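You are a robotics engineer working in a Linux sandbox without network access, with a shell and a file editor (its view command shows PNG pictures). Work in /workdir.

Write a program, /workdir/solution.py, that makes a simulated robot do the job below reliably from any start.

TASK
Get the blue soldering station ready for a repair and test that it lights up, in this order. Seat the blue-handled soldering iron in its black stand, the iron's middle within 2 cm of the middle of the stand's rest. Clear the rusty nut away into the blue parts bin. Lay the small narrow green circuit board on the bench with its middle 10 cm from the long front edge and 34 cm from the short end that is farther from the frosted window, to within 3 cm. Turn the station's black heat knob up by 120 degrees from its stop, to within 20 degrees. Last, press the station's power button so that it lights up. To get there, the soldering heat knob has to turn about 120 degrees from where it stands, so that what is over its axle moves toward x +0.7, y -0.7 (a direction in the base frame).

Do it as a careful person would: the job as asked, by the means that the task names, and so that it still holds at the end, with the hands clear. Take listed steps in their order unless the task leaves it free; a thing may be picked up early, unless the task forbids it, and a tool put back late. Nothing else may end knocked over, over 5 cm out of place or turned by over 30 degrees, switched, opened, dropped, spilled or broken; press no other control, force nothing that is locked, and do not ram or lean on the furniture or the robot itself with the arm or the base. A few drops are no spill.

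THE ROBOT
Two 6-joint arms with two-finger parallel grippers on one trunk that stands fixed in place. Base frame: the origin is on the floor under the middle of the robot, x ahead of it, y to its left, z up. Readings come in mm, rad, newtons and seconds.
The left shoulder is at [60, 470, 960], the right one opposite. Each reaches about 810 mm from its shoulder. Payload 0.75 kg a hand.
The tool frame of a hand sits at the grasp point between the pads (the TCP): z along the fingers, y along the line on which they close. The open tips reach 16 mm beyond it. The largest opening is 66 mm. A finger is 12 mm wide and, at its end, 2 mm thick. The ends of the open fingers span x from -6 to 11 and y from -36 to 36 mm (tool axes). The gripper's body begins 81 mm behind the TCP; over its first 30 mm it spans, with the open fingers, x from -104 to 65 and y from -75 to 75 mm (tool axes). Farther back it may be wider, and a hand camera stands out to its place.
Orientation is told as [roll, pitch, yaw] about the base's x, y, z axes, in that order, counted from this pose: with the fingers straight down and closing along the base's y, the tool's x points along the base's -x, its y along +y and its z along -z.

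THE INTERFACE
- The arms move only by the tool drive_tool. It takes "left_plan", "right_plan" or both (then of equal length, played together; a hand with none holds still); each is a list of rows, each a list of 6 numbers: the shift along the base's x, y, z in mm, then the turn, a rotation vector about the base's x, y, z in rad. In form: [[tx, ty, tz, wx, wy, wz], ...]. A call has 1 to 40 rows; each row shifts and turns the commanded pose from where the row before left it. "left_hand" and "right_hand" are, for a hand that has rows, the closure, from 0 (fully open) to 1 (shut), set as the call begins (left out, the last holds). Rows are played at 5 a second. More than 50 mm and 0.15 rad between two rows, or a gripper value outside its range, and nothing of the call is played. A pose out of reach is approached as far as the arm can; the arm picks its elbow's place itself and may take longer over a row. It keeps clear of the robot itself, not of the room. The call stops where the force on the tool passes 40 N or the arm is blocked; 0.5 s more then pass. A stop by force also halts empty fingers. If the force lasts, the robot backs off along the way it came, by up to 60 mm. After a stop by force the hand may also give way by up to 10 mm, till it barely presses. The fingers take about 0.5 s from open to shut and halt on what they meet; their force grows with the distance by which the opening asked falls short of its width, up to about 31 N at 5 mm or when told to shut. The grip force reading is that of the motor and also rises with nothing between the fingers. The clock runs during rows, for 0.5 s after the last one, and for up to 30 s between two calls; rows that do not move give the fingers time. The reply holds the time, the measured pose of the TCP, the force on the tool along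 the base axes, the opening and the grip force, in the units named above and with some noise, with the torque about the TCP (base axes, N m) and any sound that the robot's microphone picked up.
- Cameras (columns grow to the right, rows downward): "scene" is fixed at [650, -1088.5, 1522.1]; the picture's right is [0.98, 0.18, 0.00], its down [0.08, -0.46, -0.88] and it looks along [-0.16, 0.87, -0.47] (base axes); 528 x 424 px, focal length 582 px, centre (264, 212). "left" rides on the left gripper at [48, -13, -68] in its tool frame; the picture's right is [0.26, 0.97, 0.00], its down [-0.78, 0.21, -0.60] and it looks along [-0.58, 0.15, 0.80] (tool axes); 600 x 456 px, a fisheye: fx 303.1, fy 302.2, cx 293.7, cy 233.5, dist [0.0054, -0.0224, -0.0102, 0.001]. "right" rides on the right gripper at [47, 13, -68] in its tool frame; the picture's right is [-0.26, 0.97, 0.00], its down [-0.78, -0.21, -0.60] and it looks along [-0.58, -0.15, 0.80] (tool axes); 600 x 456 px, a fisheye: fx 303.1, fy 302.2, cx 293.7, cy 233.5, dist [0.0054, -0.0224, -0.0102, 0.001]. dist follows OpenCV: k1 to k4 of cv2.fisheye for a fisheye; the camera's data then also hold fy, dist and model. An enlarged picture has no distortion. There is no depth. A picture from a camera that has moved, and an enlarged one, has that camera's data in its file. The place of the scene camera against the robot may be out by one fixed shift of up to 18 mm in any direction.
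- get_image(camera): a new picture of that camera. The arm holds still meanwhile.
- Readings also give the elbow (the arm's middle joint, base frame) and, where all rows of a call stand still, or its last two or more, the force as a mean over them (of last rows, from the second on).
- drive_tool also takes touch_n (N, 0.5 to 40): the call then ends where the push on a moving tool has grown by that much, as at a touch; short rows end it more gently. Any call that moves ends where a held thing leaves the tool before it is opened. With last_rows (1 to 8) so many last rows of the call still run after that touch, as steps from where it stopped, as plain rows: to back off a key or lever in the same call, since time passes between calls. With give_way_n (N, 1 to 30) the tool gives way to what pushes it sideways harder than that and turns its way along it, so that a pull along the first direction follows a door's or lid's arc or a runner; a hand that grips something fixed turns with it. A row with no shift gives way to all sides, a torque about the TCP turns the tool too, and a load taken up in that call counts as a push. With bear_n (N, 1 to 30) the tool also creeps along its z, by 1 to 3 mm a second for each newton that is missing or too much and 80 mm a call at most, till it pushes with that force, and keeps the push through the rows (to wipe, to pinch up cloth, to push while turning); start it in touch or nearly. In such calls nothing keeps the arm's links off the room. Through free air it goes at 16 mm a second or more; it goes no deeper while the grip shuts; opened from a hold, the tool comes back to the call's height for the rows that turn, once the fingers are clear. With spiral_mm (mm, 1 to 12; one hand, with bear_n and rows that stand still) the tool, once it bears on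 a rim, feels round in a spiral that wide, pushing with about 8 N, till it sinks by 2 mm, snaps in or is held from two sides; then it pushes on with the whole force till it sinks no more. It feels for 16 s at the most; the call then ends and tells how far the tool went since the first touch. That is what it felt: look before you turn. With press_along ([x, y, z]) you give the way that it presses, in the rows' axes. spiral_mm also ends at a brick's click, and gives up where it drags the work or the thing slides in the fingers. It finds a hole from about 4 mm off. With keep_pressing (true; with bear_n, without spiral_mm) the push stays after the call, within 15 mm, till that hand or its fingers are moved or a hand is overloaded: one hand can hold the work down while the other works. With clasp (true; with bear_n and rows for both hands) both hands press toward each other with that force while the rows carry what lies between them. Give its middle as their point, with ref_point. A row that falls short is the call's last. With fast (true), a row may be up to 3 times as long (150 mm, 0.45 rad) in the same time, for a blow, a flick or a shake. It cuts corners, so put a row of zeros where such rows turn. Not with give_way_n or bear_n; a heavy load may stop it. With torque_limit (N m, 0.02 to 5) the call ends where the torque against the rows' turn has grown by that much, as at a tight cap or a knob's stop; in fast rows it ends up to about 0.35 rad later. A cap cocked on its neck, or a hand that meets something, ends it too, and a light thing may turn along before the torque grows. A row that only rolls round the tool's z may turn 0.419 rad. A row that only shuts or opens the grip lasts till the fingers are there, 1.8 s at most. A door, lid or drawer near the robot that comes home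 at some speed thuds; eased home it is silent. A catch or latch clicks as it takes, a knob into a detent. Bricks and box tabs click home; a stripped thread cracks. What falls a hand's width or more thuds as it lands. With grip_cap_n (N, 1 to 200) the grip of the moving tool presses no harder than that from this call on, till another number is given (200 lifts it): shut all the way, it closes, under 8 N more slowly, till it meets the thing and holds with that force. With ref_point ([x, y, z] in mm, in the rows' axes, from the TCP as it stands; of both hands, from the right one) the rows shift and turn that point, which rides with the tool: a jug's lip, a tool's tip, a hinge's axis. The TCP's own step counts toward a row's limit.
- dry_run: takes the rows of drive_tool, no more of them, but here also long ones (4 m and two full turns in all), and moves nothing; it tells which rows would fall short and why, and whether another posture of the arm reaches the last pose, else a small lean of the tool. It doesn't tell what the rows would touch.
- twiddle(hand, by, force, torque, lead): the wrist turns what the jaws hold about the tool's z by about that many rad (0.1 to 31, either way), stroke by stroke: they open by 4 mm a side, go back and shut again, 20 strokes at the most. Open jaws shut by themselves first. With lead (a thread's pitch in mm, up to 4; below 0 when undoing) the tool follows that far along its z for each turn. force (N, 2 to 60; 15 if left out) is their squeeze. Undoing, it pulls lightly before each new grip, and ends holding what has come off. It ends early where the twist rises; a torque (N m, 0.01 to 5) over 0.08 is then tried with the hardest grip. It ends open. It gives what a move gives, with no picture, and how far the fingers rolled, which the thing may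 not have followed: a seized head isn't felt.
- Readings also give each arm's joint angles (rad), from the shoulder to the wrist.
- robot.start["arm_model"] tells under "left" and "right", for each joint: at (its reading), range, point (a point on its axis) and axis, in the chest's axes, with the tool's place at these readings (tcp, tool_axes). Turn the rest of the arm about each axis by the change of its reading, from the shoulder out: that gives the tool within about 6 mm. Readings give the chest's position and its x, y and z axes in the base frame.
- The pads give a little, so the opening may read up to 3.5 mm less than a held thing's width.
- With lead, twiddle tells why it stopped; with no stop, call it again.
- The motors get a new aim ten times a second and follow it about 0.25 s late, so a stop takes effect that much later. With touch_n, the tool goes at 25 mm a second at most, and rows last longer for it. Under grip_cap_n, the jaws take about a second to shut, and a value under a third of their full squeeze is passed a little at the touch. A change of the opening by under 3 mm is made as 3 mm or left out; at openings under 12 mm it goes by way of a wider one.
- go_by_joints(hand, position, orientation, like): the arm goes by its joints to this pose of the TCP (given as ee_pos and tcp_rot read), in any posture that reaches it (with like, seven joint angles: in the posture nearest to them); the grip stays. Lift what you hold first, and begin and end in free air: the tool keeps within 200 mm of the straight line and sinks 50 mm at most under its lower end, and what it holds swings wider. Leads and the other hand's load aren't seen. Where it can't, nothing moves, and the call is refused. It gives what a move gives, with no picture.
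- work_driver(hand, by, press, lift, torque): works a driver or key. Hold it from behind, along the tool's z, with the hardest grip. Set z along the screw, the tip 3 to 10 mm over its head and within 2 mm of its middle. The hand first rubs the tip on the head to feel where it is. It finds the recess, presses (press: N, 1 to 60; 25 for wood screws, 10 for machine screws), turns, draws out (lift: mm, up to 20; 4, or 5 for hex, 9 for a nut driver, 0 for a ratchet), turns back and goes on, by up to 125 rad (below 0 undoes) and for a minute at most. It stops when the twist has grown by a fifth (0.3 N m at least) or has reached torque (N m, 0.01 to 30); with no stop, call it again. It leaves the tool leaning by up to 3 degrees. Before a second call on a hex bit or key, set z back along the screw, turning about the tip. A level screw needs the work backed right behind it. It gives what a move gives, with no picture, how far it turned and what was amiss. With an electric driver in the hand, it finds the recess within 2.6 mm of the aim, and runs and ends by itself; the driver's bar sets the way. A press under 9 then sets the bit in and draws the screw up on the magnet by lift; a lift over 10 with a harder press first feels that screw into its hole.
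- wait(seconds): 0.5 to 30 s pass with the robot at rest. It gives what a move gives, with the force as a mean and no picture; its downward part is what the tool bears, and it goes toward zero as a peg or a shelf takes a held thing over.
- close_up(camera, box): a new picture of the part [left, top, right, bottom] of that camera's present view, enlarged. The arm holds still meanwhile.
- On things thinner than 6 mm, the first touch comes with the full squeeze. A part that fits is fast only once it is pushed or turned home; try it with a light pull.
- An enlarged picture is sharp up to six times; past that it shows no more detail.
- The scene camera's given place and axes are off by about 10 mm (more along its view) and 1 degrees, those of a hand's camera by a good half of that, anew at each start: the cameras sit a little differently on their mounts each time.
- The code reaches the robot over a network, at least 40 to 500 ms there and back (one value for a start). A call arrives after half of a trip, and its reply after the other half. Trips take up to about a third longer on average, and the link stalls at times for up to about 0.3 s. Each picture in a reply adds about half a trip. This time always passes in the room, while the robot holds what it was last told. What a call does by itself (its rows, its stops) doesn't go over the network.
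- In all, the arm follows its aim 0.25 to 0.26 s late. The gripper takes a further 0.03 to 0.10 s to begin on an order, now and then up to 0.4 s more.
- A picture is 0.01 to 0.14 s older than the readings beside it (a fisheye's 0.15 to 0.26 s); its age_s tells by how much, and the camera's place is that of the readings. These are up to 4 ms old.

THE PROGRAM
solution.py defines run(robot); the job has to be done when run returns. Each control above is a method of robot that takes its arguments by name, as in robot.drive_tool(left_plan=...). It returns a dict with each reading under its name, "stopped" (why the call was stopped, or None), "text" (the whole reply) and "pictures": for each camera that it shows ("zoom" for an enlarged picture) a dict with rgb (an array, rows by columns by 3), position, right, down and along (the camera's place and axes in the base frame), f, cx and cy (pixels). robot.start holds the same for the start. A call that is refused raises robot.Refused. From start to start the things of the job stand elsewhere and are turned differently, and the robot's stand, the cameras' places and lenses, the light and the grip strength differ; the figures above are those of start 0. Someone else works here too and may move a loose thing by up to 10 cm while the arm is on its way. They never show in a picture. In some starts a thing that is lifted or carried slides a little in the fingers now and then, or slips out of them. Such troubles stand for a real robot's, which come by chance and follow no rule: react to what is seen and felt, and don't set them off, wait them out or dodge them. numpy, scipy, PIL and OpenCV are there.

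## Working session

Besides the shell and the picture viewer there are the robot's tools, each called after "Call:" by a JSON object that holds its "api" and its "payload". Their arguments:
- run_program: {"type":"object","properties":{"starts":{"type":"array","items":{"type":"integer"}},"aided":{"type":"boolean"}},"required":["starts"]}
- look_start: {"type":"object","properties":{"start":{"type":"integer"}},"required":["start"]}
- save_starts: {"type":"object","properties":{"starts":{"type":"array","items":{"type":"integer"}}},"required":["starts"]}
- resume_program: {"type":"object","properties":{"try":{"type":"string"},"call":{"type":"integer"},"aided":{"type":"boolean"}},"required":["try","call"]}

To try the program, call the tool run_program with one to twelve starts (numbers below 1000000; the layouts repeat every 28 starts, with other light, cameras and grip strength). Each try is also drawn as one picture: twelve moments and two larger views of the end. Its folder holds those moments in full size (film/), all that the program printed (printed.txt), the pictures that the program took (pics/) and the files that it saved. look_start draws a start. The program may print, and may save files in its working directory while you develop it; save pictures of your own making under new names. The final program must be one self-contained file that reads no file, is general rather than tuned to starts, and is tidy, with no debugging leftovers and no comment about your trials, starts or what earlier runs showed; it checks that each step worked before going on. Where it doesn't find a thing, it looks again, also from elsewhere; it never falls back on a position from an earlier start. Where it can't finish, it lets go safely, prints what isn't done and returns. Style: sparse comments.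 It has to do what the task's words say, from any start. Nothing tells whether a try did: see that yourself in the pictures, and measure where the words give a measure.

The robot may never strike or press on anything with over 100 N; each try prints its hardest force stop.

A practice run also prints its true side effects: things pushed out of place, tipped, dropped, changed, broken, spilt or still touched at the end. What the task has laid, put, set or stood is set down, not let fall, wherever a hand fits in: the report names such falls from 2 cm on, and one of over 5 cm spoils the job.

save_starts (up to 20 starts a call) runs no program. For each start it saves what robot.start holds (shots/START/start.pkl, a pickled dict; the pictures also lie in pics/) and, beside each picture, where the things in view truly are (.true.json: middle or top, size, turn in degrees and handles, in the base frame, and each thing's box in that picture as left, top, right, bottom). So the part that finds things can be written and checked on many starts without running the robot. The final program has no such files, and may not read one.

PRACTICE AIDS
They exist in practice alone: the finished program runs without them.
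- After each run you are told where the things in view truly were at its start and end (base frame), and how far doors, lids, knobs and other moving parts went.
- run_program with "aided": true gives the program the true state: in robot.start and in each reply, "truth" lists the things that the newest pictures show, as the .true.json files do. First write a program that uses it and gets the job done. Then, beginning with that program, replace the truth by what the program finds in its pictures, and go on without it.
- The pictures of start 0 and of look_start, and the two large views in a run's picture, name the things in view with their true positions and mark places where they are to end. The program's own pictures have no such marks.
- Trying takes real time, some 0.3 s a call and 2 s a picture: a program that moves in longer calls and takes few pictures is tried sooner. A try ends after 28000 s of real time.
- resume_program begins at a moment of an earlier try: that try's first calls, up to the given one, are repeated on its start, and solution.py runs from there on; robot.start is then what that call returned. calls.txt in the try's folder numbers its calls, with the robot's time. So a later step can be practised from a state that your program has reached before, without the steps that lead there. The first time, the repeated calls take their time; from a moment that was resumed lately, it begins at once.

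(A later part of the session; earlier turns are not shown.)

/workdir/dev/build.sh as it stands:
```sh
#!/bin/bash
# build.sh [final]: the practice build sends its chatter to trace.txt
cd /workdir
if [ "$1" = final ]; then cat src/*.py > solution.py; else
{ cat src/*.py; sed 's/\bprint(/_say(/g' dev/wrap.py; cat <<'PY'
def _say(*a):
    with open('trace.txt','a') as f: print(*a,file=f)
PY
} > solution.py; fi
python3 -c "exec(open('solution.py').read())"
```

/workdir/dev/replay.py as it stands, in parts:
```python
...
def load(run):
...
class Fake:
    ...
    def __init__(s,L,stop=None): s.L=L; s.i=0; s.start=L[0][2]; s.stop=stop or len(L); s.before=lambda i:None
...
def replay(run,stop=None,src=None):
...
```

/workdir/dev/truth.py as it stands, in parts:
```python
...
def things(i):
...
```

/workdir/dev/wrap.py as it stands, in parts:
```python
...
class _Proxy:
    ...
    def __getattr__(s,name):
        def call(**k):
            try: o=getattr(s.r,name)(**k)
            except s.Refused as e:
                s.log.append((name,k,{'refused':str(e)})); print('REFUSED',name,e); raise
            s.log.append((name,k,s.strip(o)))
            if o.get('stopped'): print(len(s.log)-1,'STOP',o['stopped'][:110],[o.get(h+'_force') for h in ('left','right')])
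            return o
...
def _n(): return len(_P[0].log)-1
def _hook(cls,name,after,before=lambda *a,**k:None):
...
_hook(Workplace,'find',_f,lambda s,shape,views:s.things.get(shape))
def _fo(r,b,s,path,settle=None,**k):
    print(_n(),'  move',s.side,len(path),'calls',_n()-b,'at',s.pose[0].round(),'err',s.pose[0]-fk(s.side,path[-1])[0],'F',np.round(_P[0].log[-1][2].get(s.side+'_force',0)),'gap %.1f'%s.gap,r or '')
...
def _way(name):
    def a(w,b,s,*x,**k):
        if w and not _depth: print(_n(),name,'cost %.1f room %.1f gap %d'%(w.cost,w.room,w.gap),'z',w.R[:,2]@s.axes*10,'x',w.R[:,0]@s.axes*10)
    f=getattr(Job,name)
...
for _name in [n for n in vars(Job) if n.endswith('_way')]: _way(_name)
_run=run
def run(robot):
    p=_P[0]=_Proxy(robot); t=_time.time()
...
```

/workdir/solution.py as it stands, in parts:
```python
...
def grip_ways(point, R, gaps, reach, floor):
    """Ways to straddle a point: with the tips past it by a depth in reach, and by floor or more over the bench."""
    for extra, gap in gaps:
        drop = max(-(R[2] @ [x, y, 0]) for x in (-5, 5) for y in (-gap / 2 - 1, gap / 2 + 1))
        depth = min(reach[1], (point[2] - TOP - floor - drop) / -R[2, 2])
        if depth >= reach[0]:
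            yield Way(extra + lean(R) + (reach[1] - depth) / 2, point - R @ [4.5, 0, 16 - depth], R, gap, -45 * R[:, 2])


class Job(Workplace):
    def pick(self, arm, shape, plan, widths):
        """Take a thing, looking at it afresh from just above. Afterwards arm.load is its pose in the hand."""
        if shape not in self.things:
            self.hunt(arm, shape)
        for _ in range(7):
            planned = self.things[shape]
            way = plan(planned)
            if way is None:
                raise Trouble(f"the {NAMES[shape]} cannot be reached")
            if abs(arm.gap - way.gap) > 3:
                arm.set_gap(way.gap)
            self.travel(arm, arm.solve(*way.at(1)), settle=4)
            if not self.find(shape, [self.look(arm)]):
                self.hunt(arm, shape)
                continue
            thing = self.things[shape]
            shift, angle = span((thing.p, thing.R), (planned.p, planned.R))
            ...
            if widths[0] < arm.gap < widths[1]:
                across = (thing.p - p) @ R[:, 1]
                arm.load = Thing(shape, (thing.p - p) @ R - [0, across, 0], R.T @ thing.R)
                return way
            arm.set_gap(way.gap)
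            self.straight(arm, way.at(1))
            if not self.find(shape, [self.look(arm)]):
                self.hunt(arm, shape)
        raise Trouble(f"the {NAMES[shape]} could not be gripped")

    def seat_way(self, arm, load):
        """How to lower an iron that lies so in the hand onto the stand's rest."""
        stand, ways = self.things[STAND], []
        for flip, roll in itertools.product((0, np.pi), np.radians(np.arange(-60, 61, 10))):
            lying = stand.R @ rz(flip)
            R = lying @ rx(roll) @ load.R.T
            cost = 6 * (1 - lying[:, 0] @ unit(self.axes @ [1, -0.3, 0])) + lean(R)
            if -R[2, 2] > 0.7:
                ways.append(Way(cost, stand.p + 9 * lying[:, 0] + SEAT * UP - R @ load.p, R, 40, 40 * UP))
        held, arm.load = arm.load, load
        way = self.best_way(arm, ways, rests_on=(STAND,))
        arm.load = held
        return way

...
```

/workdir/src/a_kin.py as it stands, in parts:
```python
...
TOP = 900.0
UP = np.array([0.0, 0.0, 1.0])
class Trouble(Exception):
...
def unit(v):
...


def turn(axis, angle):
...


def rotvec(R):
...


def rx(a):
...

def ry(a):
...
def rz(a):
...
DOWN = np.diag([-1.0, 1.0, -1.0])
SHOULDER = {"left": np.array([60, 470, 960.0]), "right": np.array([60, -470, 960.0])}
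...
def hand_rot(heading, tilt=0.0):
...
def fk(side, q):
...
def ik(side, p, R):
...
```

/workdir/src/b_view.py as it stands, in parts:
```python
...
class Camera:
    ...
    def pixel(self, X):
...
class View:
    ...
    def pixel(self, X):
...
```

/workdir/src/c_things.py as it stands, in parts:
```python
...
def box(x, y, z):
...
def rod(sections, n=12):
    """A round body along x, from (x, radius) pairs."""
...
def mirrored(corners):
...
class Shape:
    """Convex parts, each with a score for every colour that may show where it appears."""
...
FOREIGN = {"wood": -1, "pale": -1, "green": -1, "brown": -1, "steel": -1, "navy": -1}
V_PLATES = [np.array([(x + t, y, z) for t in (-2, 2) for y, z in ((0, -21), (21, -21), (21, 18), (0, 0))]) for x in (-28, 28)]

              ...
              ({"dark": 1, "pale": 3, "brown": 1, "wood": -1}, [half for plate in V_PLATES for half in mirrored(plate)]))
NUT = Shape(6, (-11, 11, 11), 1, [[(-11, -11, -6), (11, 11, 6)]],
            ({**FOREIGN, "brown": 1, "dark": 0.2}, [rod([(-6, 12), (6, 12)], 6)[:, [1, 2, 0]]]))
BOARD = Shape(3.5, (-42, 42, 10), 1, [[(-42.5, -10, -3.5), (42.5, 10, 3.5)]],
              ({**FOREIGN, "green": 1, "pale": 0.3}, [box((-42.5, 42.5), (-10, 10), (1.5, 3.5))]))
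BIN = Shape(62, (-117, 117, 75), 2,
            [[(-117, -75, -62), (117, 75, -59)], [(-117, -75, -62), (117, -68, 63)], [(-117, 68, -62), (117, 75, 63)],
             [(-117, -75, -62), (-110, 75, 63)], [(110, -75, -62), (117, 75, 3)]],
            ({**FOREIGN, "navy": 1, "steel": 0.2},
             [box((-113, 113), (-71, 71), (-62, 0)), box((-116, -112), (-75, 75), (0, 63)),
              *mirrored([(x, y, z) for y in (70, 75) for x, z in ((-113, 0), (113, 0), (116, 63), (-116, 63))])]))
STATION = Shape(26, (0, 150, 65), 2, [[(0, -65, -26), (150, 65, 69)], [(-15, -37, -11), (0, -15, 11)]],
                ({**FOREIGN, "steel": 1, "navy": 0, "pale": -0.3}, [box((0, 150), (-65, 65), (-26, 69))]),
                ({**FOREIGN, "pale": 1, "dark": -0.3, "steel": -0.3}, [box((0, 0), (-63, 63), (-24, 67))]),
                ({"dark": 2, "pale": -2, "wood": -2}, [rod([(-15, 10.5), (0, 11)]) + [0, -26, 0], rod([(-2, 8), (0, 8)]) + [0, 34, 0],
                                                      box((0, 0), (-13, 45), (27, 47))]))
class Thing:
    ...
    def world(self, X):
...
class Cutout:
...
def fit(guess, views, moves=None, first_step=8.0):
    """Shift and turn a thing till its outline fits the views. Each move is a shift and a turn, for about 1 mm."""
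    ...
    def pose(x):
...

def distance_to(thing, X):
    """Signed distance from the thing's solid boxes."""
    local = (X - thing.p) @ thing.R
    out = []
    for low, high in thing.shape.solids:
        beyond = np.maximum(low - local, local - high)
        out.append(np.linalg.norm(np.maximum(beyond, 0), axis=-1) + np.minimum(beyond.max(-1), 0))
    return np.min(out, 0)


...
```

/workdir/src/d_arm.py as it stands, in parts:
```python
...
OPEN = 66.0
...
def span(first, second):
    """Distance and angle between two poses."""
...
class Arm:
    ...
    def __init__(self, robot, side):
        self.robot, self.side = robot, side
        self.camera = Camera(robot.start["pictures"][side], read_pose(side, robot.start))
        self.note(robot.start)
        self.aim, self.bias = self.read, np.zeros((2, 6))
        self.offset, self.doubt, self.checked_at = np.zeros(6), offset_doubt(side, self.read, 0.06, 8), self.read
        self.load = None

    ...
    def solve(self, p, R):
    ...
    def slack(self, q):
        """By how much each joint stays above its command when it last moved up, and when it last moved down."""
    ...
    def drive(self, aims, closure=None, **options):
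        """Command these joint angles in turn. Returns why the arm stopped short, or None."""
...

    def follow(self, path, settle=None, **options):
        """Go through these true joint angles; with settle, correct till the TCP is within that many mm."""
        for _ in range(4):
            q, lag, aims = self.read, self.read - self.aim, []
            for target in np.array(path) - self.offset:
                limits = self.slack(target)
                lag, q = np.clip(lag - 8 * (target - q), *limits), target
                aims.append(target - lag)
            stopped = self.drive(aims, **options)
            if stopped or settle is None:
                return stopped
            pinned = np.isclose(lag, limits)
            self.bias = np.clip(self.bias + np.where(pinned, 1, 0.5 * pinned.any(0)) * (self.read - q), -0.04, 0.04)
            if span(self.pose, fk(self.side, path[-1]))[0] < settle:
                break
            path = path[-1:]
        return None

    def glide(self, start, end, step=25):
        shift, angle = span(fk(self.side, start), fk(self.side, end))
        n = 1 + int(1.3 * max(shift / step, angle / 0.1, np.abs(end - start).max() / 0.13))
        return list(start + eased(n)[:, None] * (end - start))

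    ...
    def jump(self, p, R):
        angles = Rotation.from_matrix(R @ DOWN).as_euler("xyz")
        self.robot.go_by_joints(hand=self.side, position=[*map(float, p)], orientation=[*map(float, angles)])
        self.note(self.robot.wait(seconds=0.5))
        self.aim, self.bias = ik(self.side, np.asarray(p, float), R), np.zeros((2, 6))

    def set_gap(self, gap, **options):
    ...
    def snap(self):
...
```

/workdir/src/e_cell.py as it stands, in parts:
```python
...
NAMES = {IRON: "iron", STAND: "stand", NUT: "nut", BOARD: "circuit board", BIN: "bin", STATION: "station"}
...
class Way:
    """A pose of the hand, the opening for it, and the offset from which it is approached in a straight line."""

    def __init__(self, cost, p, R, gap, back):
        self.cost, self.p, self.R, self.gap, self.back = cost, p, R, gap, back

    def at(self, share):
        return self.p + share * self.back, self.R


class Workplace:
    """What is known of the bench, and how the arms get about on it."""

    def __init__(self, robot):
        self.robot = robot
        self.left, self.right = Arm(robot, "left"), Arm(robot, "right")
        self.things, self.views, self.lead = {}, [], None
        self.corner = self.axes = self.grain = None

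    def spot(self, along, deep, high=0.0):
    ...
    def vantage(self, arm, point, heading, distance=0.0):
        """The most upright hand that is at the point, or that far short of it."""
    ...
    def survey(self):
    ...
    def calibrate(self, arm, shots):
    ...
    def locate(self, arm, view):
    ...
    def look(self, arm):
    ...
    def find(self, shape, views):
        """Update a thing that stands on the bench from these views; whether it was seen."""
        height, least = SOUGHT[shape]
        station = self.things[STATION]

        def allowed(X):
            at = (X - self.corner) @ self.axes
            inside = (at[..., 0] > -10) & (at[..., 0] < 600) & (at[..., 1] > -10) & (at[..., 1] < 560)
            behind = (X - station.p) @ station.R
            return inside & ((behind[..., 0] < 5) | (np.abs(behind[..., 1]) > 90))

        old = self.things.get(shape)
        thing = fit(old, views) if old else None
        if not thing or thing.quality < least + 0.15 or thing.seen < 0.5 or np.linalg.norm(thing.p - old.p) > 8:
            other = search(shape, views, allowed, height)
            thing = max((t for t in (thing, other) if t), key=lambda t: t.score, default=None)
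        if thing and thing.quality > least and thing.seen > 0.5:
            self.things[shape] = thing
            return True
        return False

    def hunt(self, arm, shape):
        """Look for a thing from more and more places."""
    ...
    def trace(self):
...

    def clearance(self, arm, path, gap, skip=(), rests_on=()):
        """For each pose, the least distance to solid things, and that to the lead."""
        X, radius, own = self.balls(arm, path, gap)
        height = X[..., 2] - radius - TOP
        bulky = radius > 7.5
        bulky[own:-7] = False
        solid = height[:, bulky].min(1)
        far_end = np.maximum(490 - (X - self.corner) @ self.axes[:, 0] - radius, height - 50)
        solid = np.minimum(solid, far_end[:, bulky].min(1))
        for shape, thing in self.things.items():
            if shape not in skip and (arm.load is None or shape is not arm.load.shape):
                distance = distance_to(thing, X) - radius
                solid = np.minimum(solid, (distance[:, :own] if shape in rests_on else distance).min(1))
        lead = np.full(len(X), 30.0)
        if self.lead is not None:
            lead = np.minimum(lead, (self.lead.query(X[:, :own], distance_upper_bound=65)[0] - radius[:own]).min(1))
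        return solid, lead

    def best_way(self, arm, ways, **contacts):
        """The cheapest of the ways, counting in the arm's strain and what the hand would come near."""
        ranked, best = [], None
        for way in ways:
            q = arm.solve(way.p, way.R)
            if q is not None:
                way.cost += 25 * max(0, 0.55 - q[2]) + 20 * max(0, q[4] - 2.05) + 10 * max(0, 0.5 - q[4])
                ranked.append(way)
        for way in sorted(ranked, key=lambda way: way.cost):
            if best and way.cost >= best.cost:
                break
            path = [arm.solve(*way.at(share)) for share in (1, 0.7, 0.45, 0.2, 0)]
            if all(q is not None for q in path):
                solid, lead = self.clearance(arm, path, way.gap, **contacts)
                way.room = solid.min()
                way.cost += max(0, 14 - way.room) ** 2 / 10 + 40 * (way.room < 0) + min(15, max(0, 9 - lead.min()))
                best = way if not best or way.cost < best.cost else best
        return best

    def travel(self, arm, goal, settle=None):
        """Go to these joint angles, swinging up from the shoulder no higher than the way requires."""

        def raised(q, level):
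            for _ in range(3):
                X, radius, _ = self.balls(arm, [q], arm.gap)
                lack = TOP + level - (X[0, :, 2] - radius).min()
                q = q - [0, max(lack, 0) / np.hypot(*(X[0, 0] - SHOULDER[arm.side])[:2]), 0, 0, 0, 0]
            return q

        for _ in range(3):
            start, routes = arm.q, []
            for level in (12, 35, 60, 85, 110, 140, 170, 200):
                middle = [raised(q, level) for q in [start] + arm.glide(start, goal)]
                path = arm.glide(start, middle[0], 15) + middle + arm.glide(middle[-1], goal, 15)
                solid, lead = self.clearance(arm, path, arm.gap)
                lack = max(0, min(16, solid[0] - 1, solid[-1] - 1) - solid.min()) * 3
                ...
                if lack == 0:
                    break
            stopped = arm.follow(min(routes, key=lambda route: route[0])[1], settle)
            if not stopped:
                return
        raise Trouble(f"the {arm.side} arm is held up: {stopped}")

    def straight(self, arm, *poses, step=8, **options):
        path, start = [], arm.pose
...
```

View /workdir/dev/a.png

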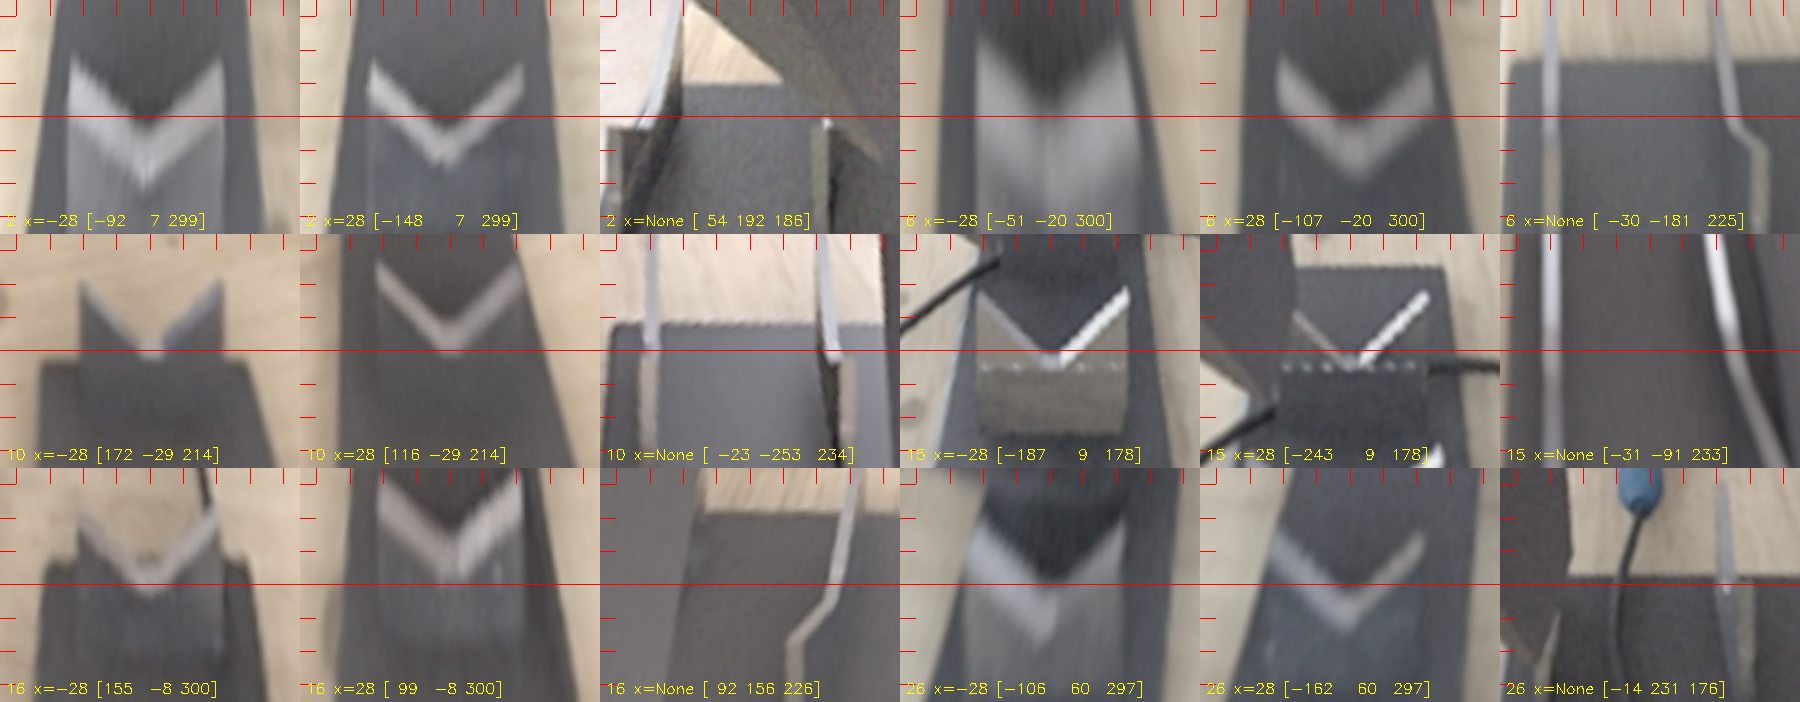

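```bash
cd /workdir
python3 - <<'EOF'
s=open('/workdir/src/c_things.py').read()
a=s.index('V_PLATES ='); b=s.index('NUT = Shape')
s=s[:a]+'''V_PLATES = [[(x + t, y, z) for t in (-2, 2) for y, z in ((0, -22), (22, -22), (22, 17), (0, -4))] for x in (-29, 26)]

IRON = Shape(11, (-101, 15, 10), 2, [[(-101, -11, -11), (15, 11, 11)], [(15, -4, -4), (103, 4, 4)]],
             ({**FOREIGN, "steel": 1, "navy": 0, "pale": -0.3},
              [rod([(-101, 5), (-89, 10), (5, 10)]), rod([(5, 10), (11, 11.5), (15, 11.5)])]),
             ({"dark": 1.5, "wood": -1, "steel": -1}, [rod([(-114, 2.5), (-103, 2.5)], 6)]))
STAND = Shape(31, (-46, 104, 35), 2,
              [[(-46, -35, -31), (104, 35, -21)], [(-31, -22, -21), (-27, 22, 18)], [(24, -22, -21), (28, 22, 18)]],
              ({**FOREIGN, "dark": 1, "steel": 0, "brown": 0}, [box((-46, 104), (-35, 35), (-31, -21))]),
              ({"dark": 1, "pale": 3, "brown": 1, "wood": -1}, [half for plate in V_PLATES for half in mirrored(plate)]))
'''+s[b:]
open('/workdir/src/c_things.py','w').write(s)

s=open('/workdir/src/d_arm.py').read()
a=s.index('    def follow('); b=s.index('    def glide(')
s=s[:a]+'''    def follow(self, path, within=np.inf, tries=4, **options):
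        """Go through these true joint angles, and correct till the TCP is within that many mm of the last."""
        path, stops = np.array(path), 0
        while tries:
            q, lag, aims = self.read, self.read - self.aim, []
            for target in path - self.offset:
                limits = self.slack(target)
                lag, q = np.clip(lag - 8 * (target - q), *limits), target
                aims.append(target - lag)
            adrift, stopped = self.adrift, self.drive(aims, **options)
            if stopped:
                # Friction alone can read as too much force, so such a stop earns a few more tries.
                stops += 1
                if stops > 3 or "passed its limit" not in stopped:
                    return stopped
                path, within = path[np.linalg.norm(path - self.q, axis=1).argmin():], min(within, 4)
                continue
            pinned = np.isclose(lag, limits)
            share = np.where(pinned, 1, (1 if adrift else 0.5) * pinned.any(0))
            self.bias, self.adrift = np.clip(self.bias + share * (self.read - q), -0.05, 0.05), False
            if span(self.pose, fk(self.side, path[-1]))[0] < within:
                break
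            path, tries = path[-1:], tries - 1
        return None

'''+s[b:]
s=s.replace("self.aim, self.bias = self.read, np.zeros((2, 6))\n                return","self.aim, self.bias, self.adrift = self.read, np.zeros((2, 6)), True\n                return")
s=s.replace("        self.aim, self.bias = self.read, np.zeros((2, 6))\n        self.offset","        self.aim, self.bias, self.adrift = self.read, np.zeros((2, 6)), True\n        self.offset")
s=s.replace("self.aim, self.bias = ik(self.side, np.asarray(p, float), R), np.zeros((2, 6))","self.aim, self.bias, self.adrift = ik(self.side, np.asarray(p, float), R), np.zeros((2, 6)), False")
open('/workdir/src/d_arm.py','w').write(s)

s=open('/workdir/src/e_cell.py').read()
s=s.replace('''    def __init__(self, cost, p, R, gap, back):
        self.cost, self.p, self.R, self.gap, self.back = cost, p, R, gap, back

    def at(self, share):
        return self.p + share * self.back, self.R
''','''    def __init__(self, cost, p, R, gap, back, swing=(0, 0, 0)):
        self.cost, self.p, self.R, self.gap, self.back, self.swing = cost, p, R, gap, back, np.array(swing, float)

    def at(self, share):
        return self.p + share * self.back, Rotation.from_rotvec(share * self.swing).as_matrix() @ self.R
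''')
a=s.index('    def best_way('); b=s.index('    def travel(')
s=s[:a]+'''    def crowding(self, arm, path, gap, **contacts):
        solid, lead = (distance.min() for distance in self.clearance(arm, path, gap, **contacts))
        return max(0, 14 - solid) ** 2 / 10 + 40 * (solid < 0) + min(15, max(0, 9 - lead))

    def best_way(self, arm, ways, **contacts):
        """The cheapest of the ways, counting in the arm's strain and what the hand would come near."""
        ranked, best = [], None
        for way in ways:
            q = arm.solve(way.p, way.R)
            if q is not None:
                way.cost += strain(q)
                ranked.append((way, q))
        for way, q in sorted(ranked, key=lambda pair: pair[0].cost):
            if best and way.cost >= best.cost:
                break
            path = [arm.solve(*way.at(share)) for share in np.linspace(0, 1, 2 + int(np.linalg.norm(way.back) / 13))]
            if any(q is None for q in path) or best and way.cost + self.crowding(arm, [q], way.gap, **contacts) >= best.cost:
                continue
            way.cost += self.crowding(arm, path, way.gap, **contacts)
            best = way if not best or way.cost < best.cost else best
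        return best

'''+s[b:]
s=s.replace('''class Workplace:''','''def strain(q):
    return 15 * max(0, 0.7 - q[2]) + 20 * max(0, q[4] - 2.05) + 10 * max(0, 0.5 - q[4])


class Workplace:''')
s=s.replace("def travel(self, arm, goal, settle=None):","def travel(self, arm, goal, within=np.inf):").replace("[1], settle)\n            if not stopped:\n                return\n","[1], within)\n            if not stopped or self.lost(arm):\n                return\n")
s=s.replace("    def straight(",'''    def lost(self, arm):
        return arm.load is not None and arm.gap < 6

    def straight(''')
s=s.replace("thing.quality < least + 0.15 or thing.seen < 0.5 or","thing.quality < least + 0.15 or thing.seen < 0.25 or")
s=s.replace("""            thing = max((t for t in (thing, other) if t), key=lambda t: t.score, default=None)
        if thing and thing.quality > least and thing.seen > 0.5:
""","""            thing = max((t for t in (thing, other) if t and t.seen > 0.5), key=lambda t: t.score, default=None)
        if thing and thing.quality > least:
""")
open('/workdir/src/e_cell.py','w').write(s)
s=open('/workdir/dev/wrap.py').read()
s=s.replace("def _fo(r,b,s,path,settle=None,**k)","def _fo(r,b,s,path,*a,**k)").replace("'cost %.1f room %.1f gap %d'%(w.cost,w.room,w.gap)","'cost %.1f gap %d'%(w.cost,w.gap)").replace("o['stopped'][:110]","o['stopped'][:200]")
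s=s.replace("_run=run\n","""_hook(Job,'iron_offset',lambda r,b,s,*a:print(_n(),'iron_offset',r,s.things.get(IRON) and ('q %.2f'%s.things[IRON].quality,'dir',s.things[IRON].R[:,0]@s.things[STAND].R*10)))
_hook(Job,'pointer',lambda r,b,s,*a:print(_n(),'pointer',r and np.degrees(r)))
_hook(Job,'lit',lambda r,b,s,*a:print(_n(),'lit',r))
_run=run
""")
open('/workdir/dev/wrap.py','w').write(s)
EOF
cat > src/f_job.py <<'EOF'


# ---------------------------------------------------------------- the job

# Seated, the handle lies in the rear V and the shaft in the front one: the iron's middle from the rest's, and its dip.
SEAT, DIP = np.array([6.0, 0, 4.5]), np.radians(8)
BOARD_PLACE = (340, 100)
KNOB, BUTTON = np.array([-15.0, -26, 0]), np.array([-2.0, 34, 0])
# The pointer's angle from straight up, clockwise, when the knob is at its stop.
STOP, HEAT = np.radians(-120), np.radians(120)


def lean(R):
    return (np.degrees(np.arccos(min(1, -R[2, 2]))) / 15) ** 2


def degrees(first, last, step):
    return np.radians(np.arange(first, last + step / 2, step))


def grip_ways(point, R, gaps, reach, floor):
    """Ways to straddle a point: with the tips past it by a depth in reach, and by floor or more over the bench."""
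    for extra, gap in gaps:
        drop = max(-(R[2] @ [x, y, 0]) for x in (-5, 5) for y in (-gap / 2 - 1, gap / 2 + 1))
        depth = min(reach[1], (point[2] - TOP - floor - drop) / -R[2, 2])
        if depth >= reach[0]:
            yield Way(extra + lean(R) + (reach[1] - depth) / 2, point - R @ [4.5, 0, 16 - depth], R, gap, -45 * R[:, 2])


class Job(Workplace):
    def pick(self, arm, shape, plan, widths):
        """Take a thing, looking at it afresh from just above. Afterwards arm.load is its pose in the hand."""
        if shape not in self.things:
            self.hunt(arm, shape)
        for _ in range(7):
            planned = self.things[shape]
            way = plan(planned)
            if way is None:
                raise Trouble(f"the {NAMES[shape]} cannot be reached")
            if abs(arm.gap - way.gap) > 3:
                arm.set_gap(way.gap)
            self.travel(arm, arm.solve(*way.at(1)), within=5)
            if not self.find(shape, [self.look(arm)]):
                self.hunt(arm, shape)
                continue
            thing = self.things[shape]
            shift, angle = span((thing.p, thing.R), (planned.p, planned.R))
            if shift > 10 or angle * shape.radius > 12:
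                continue
            way.p = thing.world((way.p - planned.p) @ planned.R)
            self.straight(arm, way.at(0.4), within=2.5)
            self.straight(arm, way.at(0), step=5, within=2.5, tries=2)
            p, R = arm.pose
            arm.set_gap(0)
            if widths[0] < arm.gap < widths[1]:
                across = (thing.p - p) @ R[:, 1]
                arm.load = Thing(shape, (thing.p - p) @ R - [0, across, 0], R.T @ thing.R)
                return
            arm.set_gap(way.gap)
            self.straight(arm, way.at(1))
            if not self.find(shape, [self.look(arm)]):
                self.hunt(arm, shape)
        raise Trouble(f"the {NAMES[shape]} could not be gripped")

    def let_go(self, arm, gap):
        p, R = arm.pose
        self.things[arm.load.shape] = Thing(arm.load.shape, p + R @ arm.load.p, R @ arm.load.R)
        arm.load = None
        arm.set_gap(gap)

    def recover(self, arm):
        shape = arm.load.shape
        self.let_go(arm, OPEN)
        self.things[shape] = Thing(shape, [*self.things[shape].p[:2], TOP + shape.height], np.eye(3))
        self.hunt(arm, shape)

    def carry(self, arm, target, plan):
        """Bring the load over its place, till a fresh look finds the target where it was thought to be."""
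        for _ in range(5):
            way, planned = plan(arm.load), self.things.get(target)
            if way is None:
                raise Trouble(f"the place for the {NAMES[arm.load.shape]} cannot be reached")
            self.travel(arm, arm.solve(*way.at(1)), within=5)
            if self.lost(arm):
                return None
            view = self.look(arm)
            if target is None:
                return way
            if not self.find(target, [view]):
                self.hunt(arm, target)
            elif span((planned.p, planned.R), (self.things[target].p, self.things[target].R)) < (10, 0):
                return plan(arm.load) if target is STAND else way
        raise Trouble(f"the {NAMES[target]} does not keep its place")

    def seat_way(self, load):
        """How to lower an iron that lies so in the hand onto the stand's rest."""
        arm, stand, ways = self.right, self.things[STAND], []
        for flip, roll in itertools.product((0, np.pi), degrees(-60, 60, 10)):
            lying = stand.R @ rz(flip)
            R = lying @ ry(DIP) @ rx(roll) @ load.R.T
            cost = 6 * (1 - lying[:, 0] @ unit(self.axes @ [1, -0.3, 0])) + lean(R)
            if -R[2, 2] > 0.7:
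                ways.append(Way(cost, stand.p + lying @ SEAT - R @ load.p, R, 36, 45 * UP))
        held, arm.load = arm.load, load
        way = self.best_way(arm, ways, rests_on=(STAND,))
        arm.load = held
        return way

    def iron_way(self, iron):
        ways = []
        for flip, pitch, along in itertools.product((0, np.pi), degrees(-36, 36, 12), (-10, -1, -19)):
            rel = ry(pitch) @ rz(flip) @ DOWN
            seat = self.seat_way(Thing(IRON, [4.5, 0, 8] - along * rel[0], rel.T))
            for roll in degrees(-40, 40, 5) if seat else ():
                for way in grip_ways(iron.world([along, 0, 0]), iron.R @ rx(roll) @ rel, ((0, 50), (1, 42), (2.5, 35)), (2, 8), 0.5):
                    way.cost += seat.cost + abs(along + 10) / 10
                    ways.append(way)
        return self.best_way(self.right, ways, skip=(IRON,))

    def iron_offset(self, views):
        """Where the iron's middle is from the middle of the rest, in the stand's axes; None if it is not on the stand."""
        old = self.things[IRON]
        moves = [[*axis, 0, 0, 0] for axis in old.R.T] + [[0, 0, 0, *axis / 50] for axis in old.R.T[1:]]
        iron = fit(old, views, moves)
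        if iron.quality < 0.5 or iron.seen < 0.5:
            return None
        self.things[IRON] = iron
        return (iron.p - self.things[STAND].p) @ self.things[STAND].R

    def look_round(self, arm, point, swings):
        self.views = []
        for swing in swings:
            facing = self.heading((90 if arm is self.right else 0) + swing)
            aside = rz(facing) @ [0, -2.5 * swing, 0]
            self.travel(arm, self.vantage(arm, [*(point + aside)[:2], TOP + 175], facing))
            self.look(arm)
        return self.views

    def seat_iron(self):
        arm = self.right
        if STAND not in self.things:
            self.hunt(arm, STAND)
        for _ in range(5):
            self.pick(arm, IRON, self.iron_way, (13, 24))
            self.lead = None
            way = self.carry(arm, STAND, self.seat_way)
            if way:
                self.straight(arm, way.at(0.45), within=2.5)
                self.straight(arm, way.at(-0.02), step=4, within=3, tries=2)
            if self.lost(arm):
                self.recover(arm)
                continue
            self.let_go(arm, way.gap)
            p, R = arm.pose
            self.straight(arm, (p - 45 * R[:, 2], R))
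            arm.set_gap(OPEN)
            views = self.look_round(arm, self.things[STAND].p, (-25, 25))
            self.find(STAND, views)
            offset = self.iron_offset(views)
            if offset is None:
                self.hunt(arm, IRON)
            self.trace()
            if offset is not None and np.linalg.norm(offset) < 16:
                return
        raise Trouble("the iron does not stay in its stand")

    def nut_way(self, nut):
        ways = []
        for flat, skew, pitch, roll in itertools.product(degrees(0, 300, 60), degrees(-15, 15, 15), degrees(-40, 40, 8), degrees(-16, 16, 8)):
            R = nut.R @ rz(flat + skew) @ rx(roll) @ ry(pitch) @ DOWN
            for way in grip_ways(nut.p, R, ((0, 46), (1, 39), (2.5, 33)), (0, 5), 0.5):
                way.cost += abs(skew) * 6 + abs(roll) * 8
                ways.append(way)
        return self.best_way(self.left, ways, skip=(NUT,))

    def bin_way(self, load):
        arm, bin_, ways = self.left, self.things[BIN], []
        across = bin_.R[:, 1] * np.sign(bin_.R[:, 1] @ (bin_.p - SHOULDER[arm.side]))
        along, heading = np.cross(UP, across), np.arctan2(across[1], across[0])
        lowest = np.concatenate([load.world(load.shape.corners), box((0, 9.5), (-17, 17), (16, 16))])
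        for tilt, roll in itertools.product(degrees(0, 42, 6), degrees(-10, 10, 10)):
            R = rz(heading) @ rx(roll) @ hand_rot(0, tilt)
            high = TOP + 4 - (lowest @ R[2]).min()
            for out, aside, (swing, drift) in itertools.product(np.arange(5, 51, 9), (-20, 0, 20), ((0, 0), (0.12, 0), (0.24, 0), (0.24, 15))):
                p = bin_.p + out * across + aside * along - R @ load.p
                ways.append(Way(lean(R) / 2 + abs(aside) / 40 + swing, np.array([*p[:2], high]), R, 32, 150 * UP + drift * across, -swing * along))
        return self.best_way(arm, ways, floor=BIN)

    def wake_left(self):
        arm = self.left
        self.travel(self.right, self.right.solve(np.array([380, -450, 1130.0]), hand_rot(0)))
        arm.jump(np.array([350, 250, 1170.0]), hand_rot(-np.pi / 4))
        shots = [arm.snap()]
        for place, swing in (((-20, 230, 205), 0), ((0, 110, 180), 15)):
            arm.follow(arm.glide(arm.q, self.vantage(arm, self.spot(*place), self.heading(swing))))
            shots.append(arm.snap())
        self.calibrate(arm, shots)
        for shot in shots[:0:-1]:
            view = arm.view(shot)
            if not self.locate(arm, view):
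                raise Trouble("the left camera does not know the bench")
            self.views.append(view)

    def bin_nut(self):
        arm = self.left
        self.wake_left()
        if not self.find(BIN, self.views):
            self.hunt(arm, BIN)
        for shape in (BOARD, NUT):
            self.find(shape, self.views)
        self.trace()
        for _ in range(5):
            self.pick(arm, NUT, self.nut_way, (14, 25))
            way = self.carry(arm, BIN, self.bin_way)
            if way:
                for share in (0.75, 0.45, 0.15):
                    self.straight(arm, way.at(share), step=10, within=3)
                self.straight(arm, way.at(0), step=5, within=3, tries=2)
            if self.lost(arm):
                self.recover(arm)
                continue
            self.let_go(arm, way.gap)
            self.look(arm)
            for share in (0.15, 0.45, 1):
                self.straight(arm, way.at(share), step=10, within=4)
                self.look(arm)
            del self.things[NUT]
            self.travel(arm, arm.solve(np.array([320, 400, 1160.0]), hand_rot(0)))
            return
        raise Trouble("the nut does not get into the bin")

    def board_way(self, board):
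        ways = []
        for flip, along, pitch, roll in itertools.product((0, np.pi), (0, -12, 12, -24, 24), degrees(-42, 42, 7), degrees(-12, 12, 6)):
            R = board.R @ rz(flip) @ rx(roll) @ ry(pitch) @ DOWN
            for way in grip_ways(board.world([along, 0, 2.5]), R, ((0, 44), (1, 37), (2.5, 31)), (1, 5), 0):
                way.cost += abs(along) / 10 + abs(roll) * 20
                ways.append(way)
        return self.best_way(self.right, ways, skip=(BOARD,))

    def lay_way(self, load):
        arm, ways = self.right, []
        level = load.R.T
        for yaw, du, dv in itertools.product(degrees(0, 345, 15), (0, -12, 12), (0, -12, 12)):
            R = rz(yaw) @ level
            p = self.spot(BOARD_PLACE[0] + du, BOARD_PLACE[1] + dv, BOARD.height)
            cost = np.hypot(du, dv) / 5 + np.linalg.norm(rotvec(R @ arm.pose[1].T))
            if self.lead is not None:
                cost += max(0, 25 - self.lead.query(p + np.outer(np.linspace(-40, 40, 9), rz(yaw)[:, 0]))[0].min())
            ways.append(Way(cost, p - R @ load.p, R, 34, 30 * UP))
        return self.best_way(arm, ways)

    def lay_board(self):
        arm, goal = self.right, self.spot(*BOARD_PLACE)
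        for _ in range(5):
            self.pick(arm, BOARD, self.board_way, (13, 23))
            way = self.carry(arm, None, self.lay_way)
            if way:
                self.straight(arm, way.at(0.5), within=2.5)
                self.straight(arm, way.at(-0.03), step=4, within=3, tries=2)
            if self.lost(arm):
                self.recover(arm)
                continue
            self.let_go(arm, way.gap)
            p, R = arm.pose
            self.straight(arm, (p - 45 * R[:, 2], R))
            arm.set_gap(OPEN)
            if not self.find(BOARD, self.look_round(arm, goal, (0,))):
                self.hunt(arm, BOARD)
            if np.linalg.norm((self.things[BOARD].p - goal)[:2]) < 21:
                return
        raise Trouble("the circuit board does not get to its place")

    def panel_pose(self, point, rise, side, roll=0.0):
        """The hand with the middle of its tips at a point of the station, coming from above by rise."""
        station = self.things[STATION]
        R = station.R @ rx(roll) @ rz(side) @ hand_rot(0, np.pi / 2 - rise)
        return station.world(point) - R @ [4.5, 0, 16], R

    def knob_pose(self, rise, roll):
        return self.panel_pose([-2.5 - 5 * np.sin(rise), KNOB[1], 0] + rx(roll) @ [0, 0, -1.5], rise, 0, roll)

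    def stroke_way(self, wanted):
        """The rise and the first and last roll of the longest free stroke, up to the wanted turn."""
        arm, best, rolls = self.right, None, degrees(-60, 60, 2.5)
        for rise in degrees(21, 60, 3):
            poses = [self.knob_pose(rise, roll) for roll in rolls]
            path = [arm.solve(*pose) for pose in poses]
            cost = np.full(len(rolls), np.inf)
            for k, q in enumerate(path):
                if q is not None and arm.solve(poses[k][0] - 45 * poses[k][1][:, 2], poses[k][1]) is not None:
                    cost[k] = strain(q) + self.crowding(arm, [q], 34, skip=(STATION,))
            for a, b in itertools.combinations(range(len(rolls)), 2):
                swept = min(rolls[b] - rolls[a], abs(wanted))
                total = cost[a:b + 1].max() + 3 * abs(wanted) / swept
                if total < (best[0] if best else 60):
                    best = total, rise, *(rolls[a], rolls[a] + swept)[::int(np.sign(wanted))]
        if best is None:
            raise Trouble("the knob cannot be reached")
        way = Way(best[0], *self.knob_pose(*best[1:3]), 34, None)
        way.back, way.stroke = -45 * way.R[:, 2], best[1:]
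        return way

    def face_panel(self, arm, way):
        self.travel(arm, arm.solve(*way.at(1)), within=5)
        view = self.look(arm)
        station = fit(self.things[STATION], [view], first_step=4.0)
        if station.quality > 0.5:
            self.things[STATION] = station
        return view

    def pointer(self, view):
        """The angle of the knob's white line from straight up, clockwise."""
        station = self.things[STATION]
        angles, radii = degrees(-180, 178, 2), np.arange(3, 9, 0.75)
        rays = np.stack([0 * angles, -np.sin(angles), np.cos(angles)], -1)

        def ring(centre, radii):
            px = view.pixel(station.world(centre + radii[:, None, None] * rays)).astype(np.float32)
            return cv2.remap(view.light, px, None, cv2.INTER_LINEAR)

        centres = [KNOB + [0, y, z] for y in np.arange(-6, 6.1, 0.5) for z in np.arange(-6, 6.1, 0.5)]
        centre = max(centres, key=lambda c: ring(c, np.array([12.5]))[0, np.abs(angles) > 1.4].mean() - ring(c, np.array([8.5, 9.5])).mean())
        line = ring(centre, radii).mean(0)
        line = np.convolve(np.tile(line - np.median(line), 3), np.ones(7) / 7, "same")[len(angles):-len(angles)]
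        return angles[line.argmax()] if line.max() > 0.4 else None

    def turn_knob(self):
        arm, wanted = self.right, HEAT
        arm.set_gap(34)
        for _ in range(12):
            way = self.stroke_way(wanted)
            angle = self.pointer(self.face_panel(arm, way))
            if angle is None:
                continue
            wanted = STOP + HEAT - angle
            if abs(wanted) < np.radians(8):
                return
            way = self.stroke_way(wanted)
            rise, first, last = way.stroke
            self.straight(arm, way.at(0.5), within=2.5)
            self.straight(arm, way.at(0), step=5, within=2.5, tries=2)
            arm.set_gap(0)
            if 14 < arm.gap < 25:
                rolls = np.linspace(first, last, 2 + int(abs(last - first) / 0.05))[1:]
                arm.follow([ik(arm.side, *self.knob_pose(rise, roll)) for roll in rolls])
                wanted -= 0.8 * (last - first)
            arm.set_gap(34)
            p, R = arm.pose
            self.straight(arm, (p - 45 * R[:, 2], R))
        raise Trouble("the heat knob does not get to its mark")

    def press_way(self):
        ways = []
        for rise, side in itertools.product(degrees(21, 48, 3), degrees(-20, 20, 10)):
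            p, R = self.panel_pose(BUTTON + [-5 * np.sin(rise), 0, -3], rise, side)
            ways.append(Way(4 * rise + 4 * abs(side), p, R, 0, -45 * R[:, 2]))
        return self.best_way(self.right, ways, skip=(STATION,))

    def lit(self, view):
        return False

    def switch_on(self):
        arm = self.right
        for push in (6,):
            way = self.press_way()
            if way is None:
                break
            if self.lit(self.face_panel(arm, way)):
                return
            way = self.press_way()
            arm.set_gap(0)
            inward = self.things[STATION].R[:, 0]
            self.straight(arm, (way.p - 12 * inward, way.R), within=2)
            self.straight(arm, (way.p + push * inward, way.R), step=3)
            self.straight(arm, (way.p - 15 * inward, way.R))
            arm.set_gap(40)
            self.face_panel(arm, way)
        self.look_round(arm, self.spot(280, 150), (0,))


def run(robot):
    job = Job(robot)
    job.survey()
    job.seat_iron()
    job.bin_nut()
    job.lay_board()
    job.turn_knob()
    job.switch_on()
EOF
python3 - <<'EOF'
s=open('/workdir/src/e_cell.py').read()
s=s.replace("skip=(), rests_on=()):","skip=(), rests_on=(), floor=None):")
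s=s.replace("distance = distance_to(thing, X) - radius","distance = distance_to(thing, X, int(shape is floor)) - radius")
open('/workdir/src/e_cell.py','w').write(s)
s=open('/workdir/src/c_things.py').read()
s=s.replace("def distance_to(thing, X):","def distance_to(thing, X, first=0):").replace("for low, high in thing.shape.solids:","for low, high in thing.shape.solids[first:]:")
open('/workdir/src/c_things.py','w').write(s)
EOF
dev/build.sh
```

```text
(no output)
```

Call:
{"api": "run_program", "payload": {"starts": [0,4]}}

```text
start 0: the program ran to its end; ended at 74 s after 29 calls; force stops 0; side effects: soldering iron is still touched; picture: runs/011_start0/film.png
truly, at the start (base frame, mm): soldering iron middle [568.0, -285.0, 911.0], turned -44.0 degrees; iron stand top [514.0, -97.0, 931.0], turned -107.0 degrees; rusty nut middle [449.0, -9.0, 906.0], turned 21.0 degrees; salvage bin middle [628.0, 146.0, 962.0], turned 123.0 degrees; green circuit board middle [405.0, -1.0, 903.0], turned 45.0 degrees; soldering heat knob middle [706.0, -109.0, 926.0], turned to 0.0 degrees (shut 0.0, open 240.0); soldering station power button middle [668.0, -62.0, 926.0], slid to -0.0 (shut 0.0, open 2.0); soldering iron lead middle [527.0, -86.0, 910.0]; soldering iron stand middle [542.0, -105.0, 924.0], turned -107.0 degrees
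truly, at the end (base frame, mm): soldering iron middle [358.0, -272.0, 1076.0], turned 62.0 degrees; iron stand top [514.0, -97.0, 931.0], turned -107.0 degrees; rusty nut middle [449.0, -9.0, 906.0], turned 21.0 degrees; salvage bin middle [628.0, 146.0, 962.0], turned 123.0 degrees; green circuit board middle [405.0, -1.0, 903.0], turned 45.0 degrees; soldering heat knob middle [706.0, -109.0, 926.0], turned to 0.0 degrees (shut 0.0, open 240.0); soldering station power button middle [668.0, -62.0, 926.0], slid to -0.0 (shut 0.0, open 2.0); soldering iron lead middle [481.0, -183.0, 969.0]; soldering iron stand middle [542.0, -105.0, 924.0], turned -107.0 degrees
truly, parts that move: soldering heat knob turns from 0 (shut) to 240 (open) degrees: 0 at the start, 0 to 0 on the way, 0 at the end; soldering station power button slides from 0 (shut) to 2 (open) mm: -0 at the start, -0 to -0 on the way, -0 at the end; left test bench drawer slides from 0 (shut) to 415 (open) mm: 0 at the start, 0 to 0 on the way, 0 at the end

start 4: the program ran to its end; ended at 72 s after 37 calls; force stops 0; side effects: soldering iron is still touched; picture: runs/011_start4/film.png
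truly, at the start (base frame, mm): soldering iron middle [620.0, -302.0, 911.0], turned -44.0 degrees; iron stand top [436.0, -192.0, 931.0], turned -31.0 degrees; rusty nut middle [396.0, -40.0, 906.0], turned -173.0 degrees; salvage bin middle [566.0, 113.0, 962.0], turned 135.0 degrees; green circuit board middle [339.0, -93.0, 903.0], turned 45.0 degrees; soldering heat knob middle [635.0, -109.0, 926.0], turned to 0.0 degrees (shut 0.0, open 240.0); soldering station power button middle [597.0, -62.0, 926.0], slid to -0.0 (shut 0.0, open 2.0); soldering iron stand middle [452.0, -166.0, 924.0], turned -31.0 degrees; soldering iron lead middle [459.0, -88.0, 917.0]
truly, at the end (base frame, mm): soldering iron middle [435.0, -197.0, 1074.0], turned -117.0 degrees; iron stand top [436.0, -192.0, 931.0], turned -31.0 degrees; rusty nut middle [396.0, -40.0, 906.0], turned -173.0 degrees; salvage bin middle [566.0, 113.0, 962.0], turned 135.0 degrees; green circuit board middle [339.0, -93.0, 903.0], turned 45.0 degrees; soldering heat knob middle [635.0, -109.0, 926.0], turned to 0.0 degrees (shut 0.0, open 240.0); soldering station power button middle [597.0, -62.0, 926.0], slid to -0.0 (shut 0.0, open 2.0); soldering iron stand middle [452.0, -166.0, 924.0], turned -31.0 degrees; soldering iron lead middle [458.0, -4.0, 980.0]; soldering station middle [675.0, -32.0, 947.0], turned -45.0 degrees
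truly, parts that move: soldering heat knob turns from 0 (shut) to 240 (open) degrees: 0 at the start, 0 to 0 on the way, 0 at the end; soldering station power button slides from 0 (shut) to 2 (open) mm: -0 at the start, -0 to -0 on the way, -0 at the end
```

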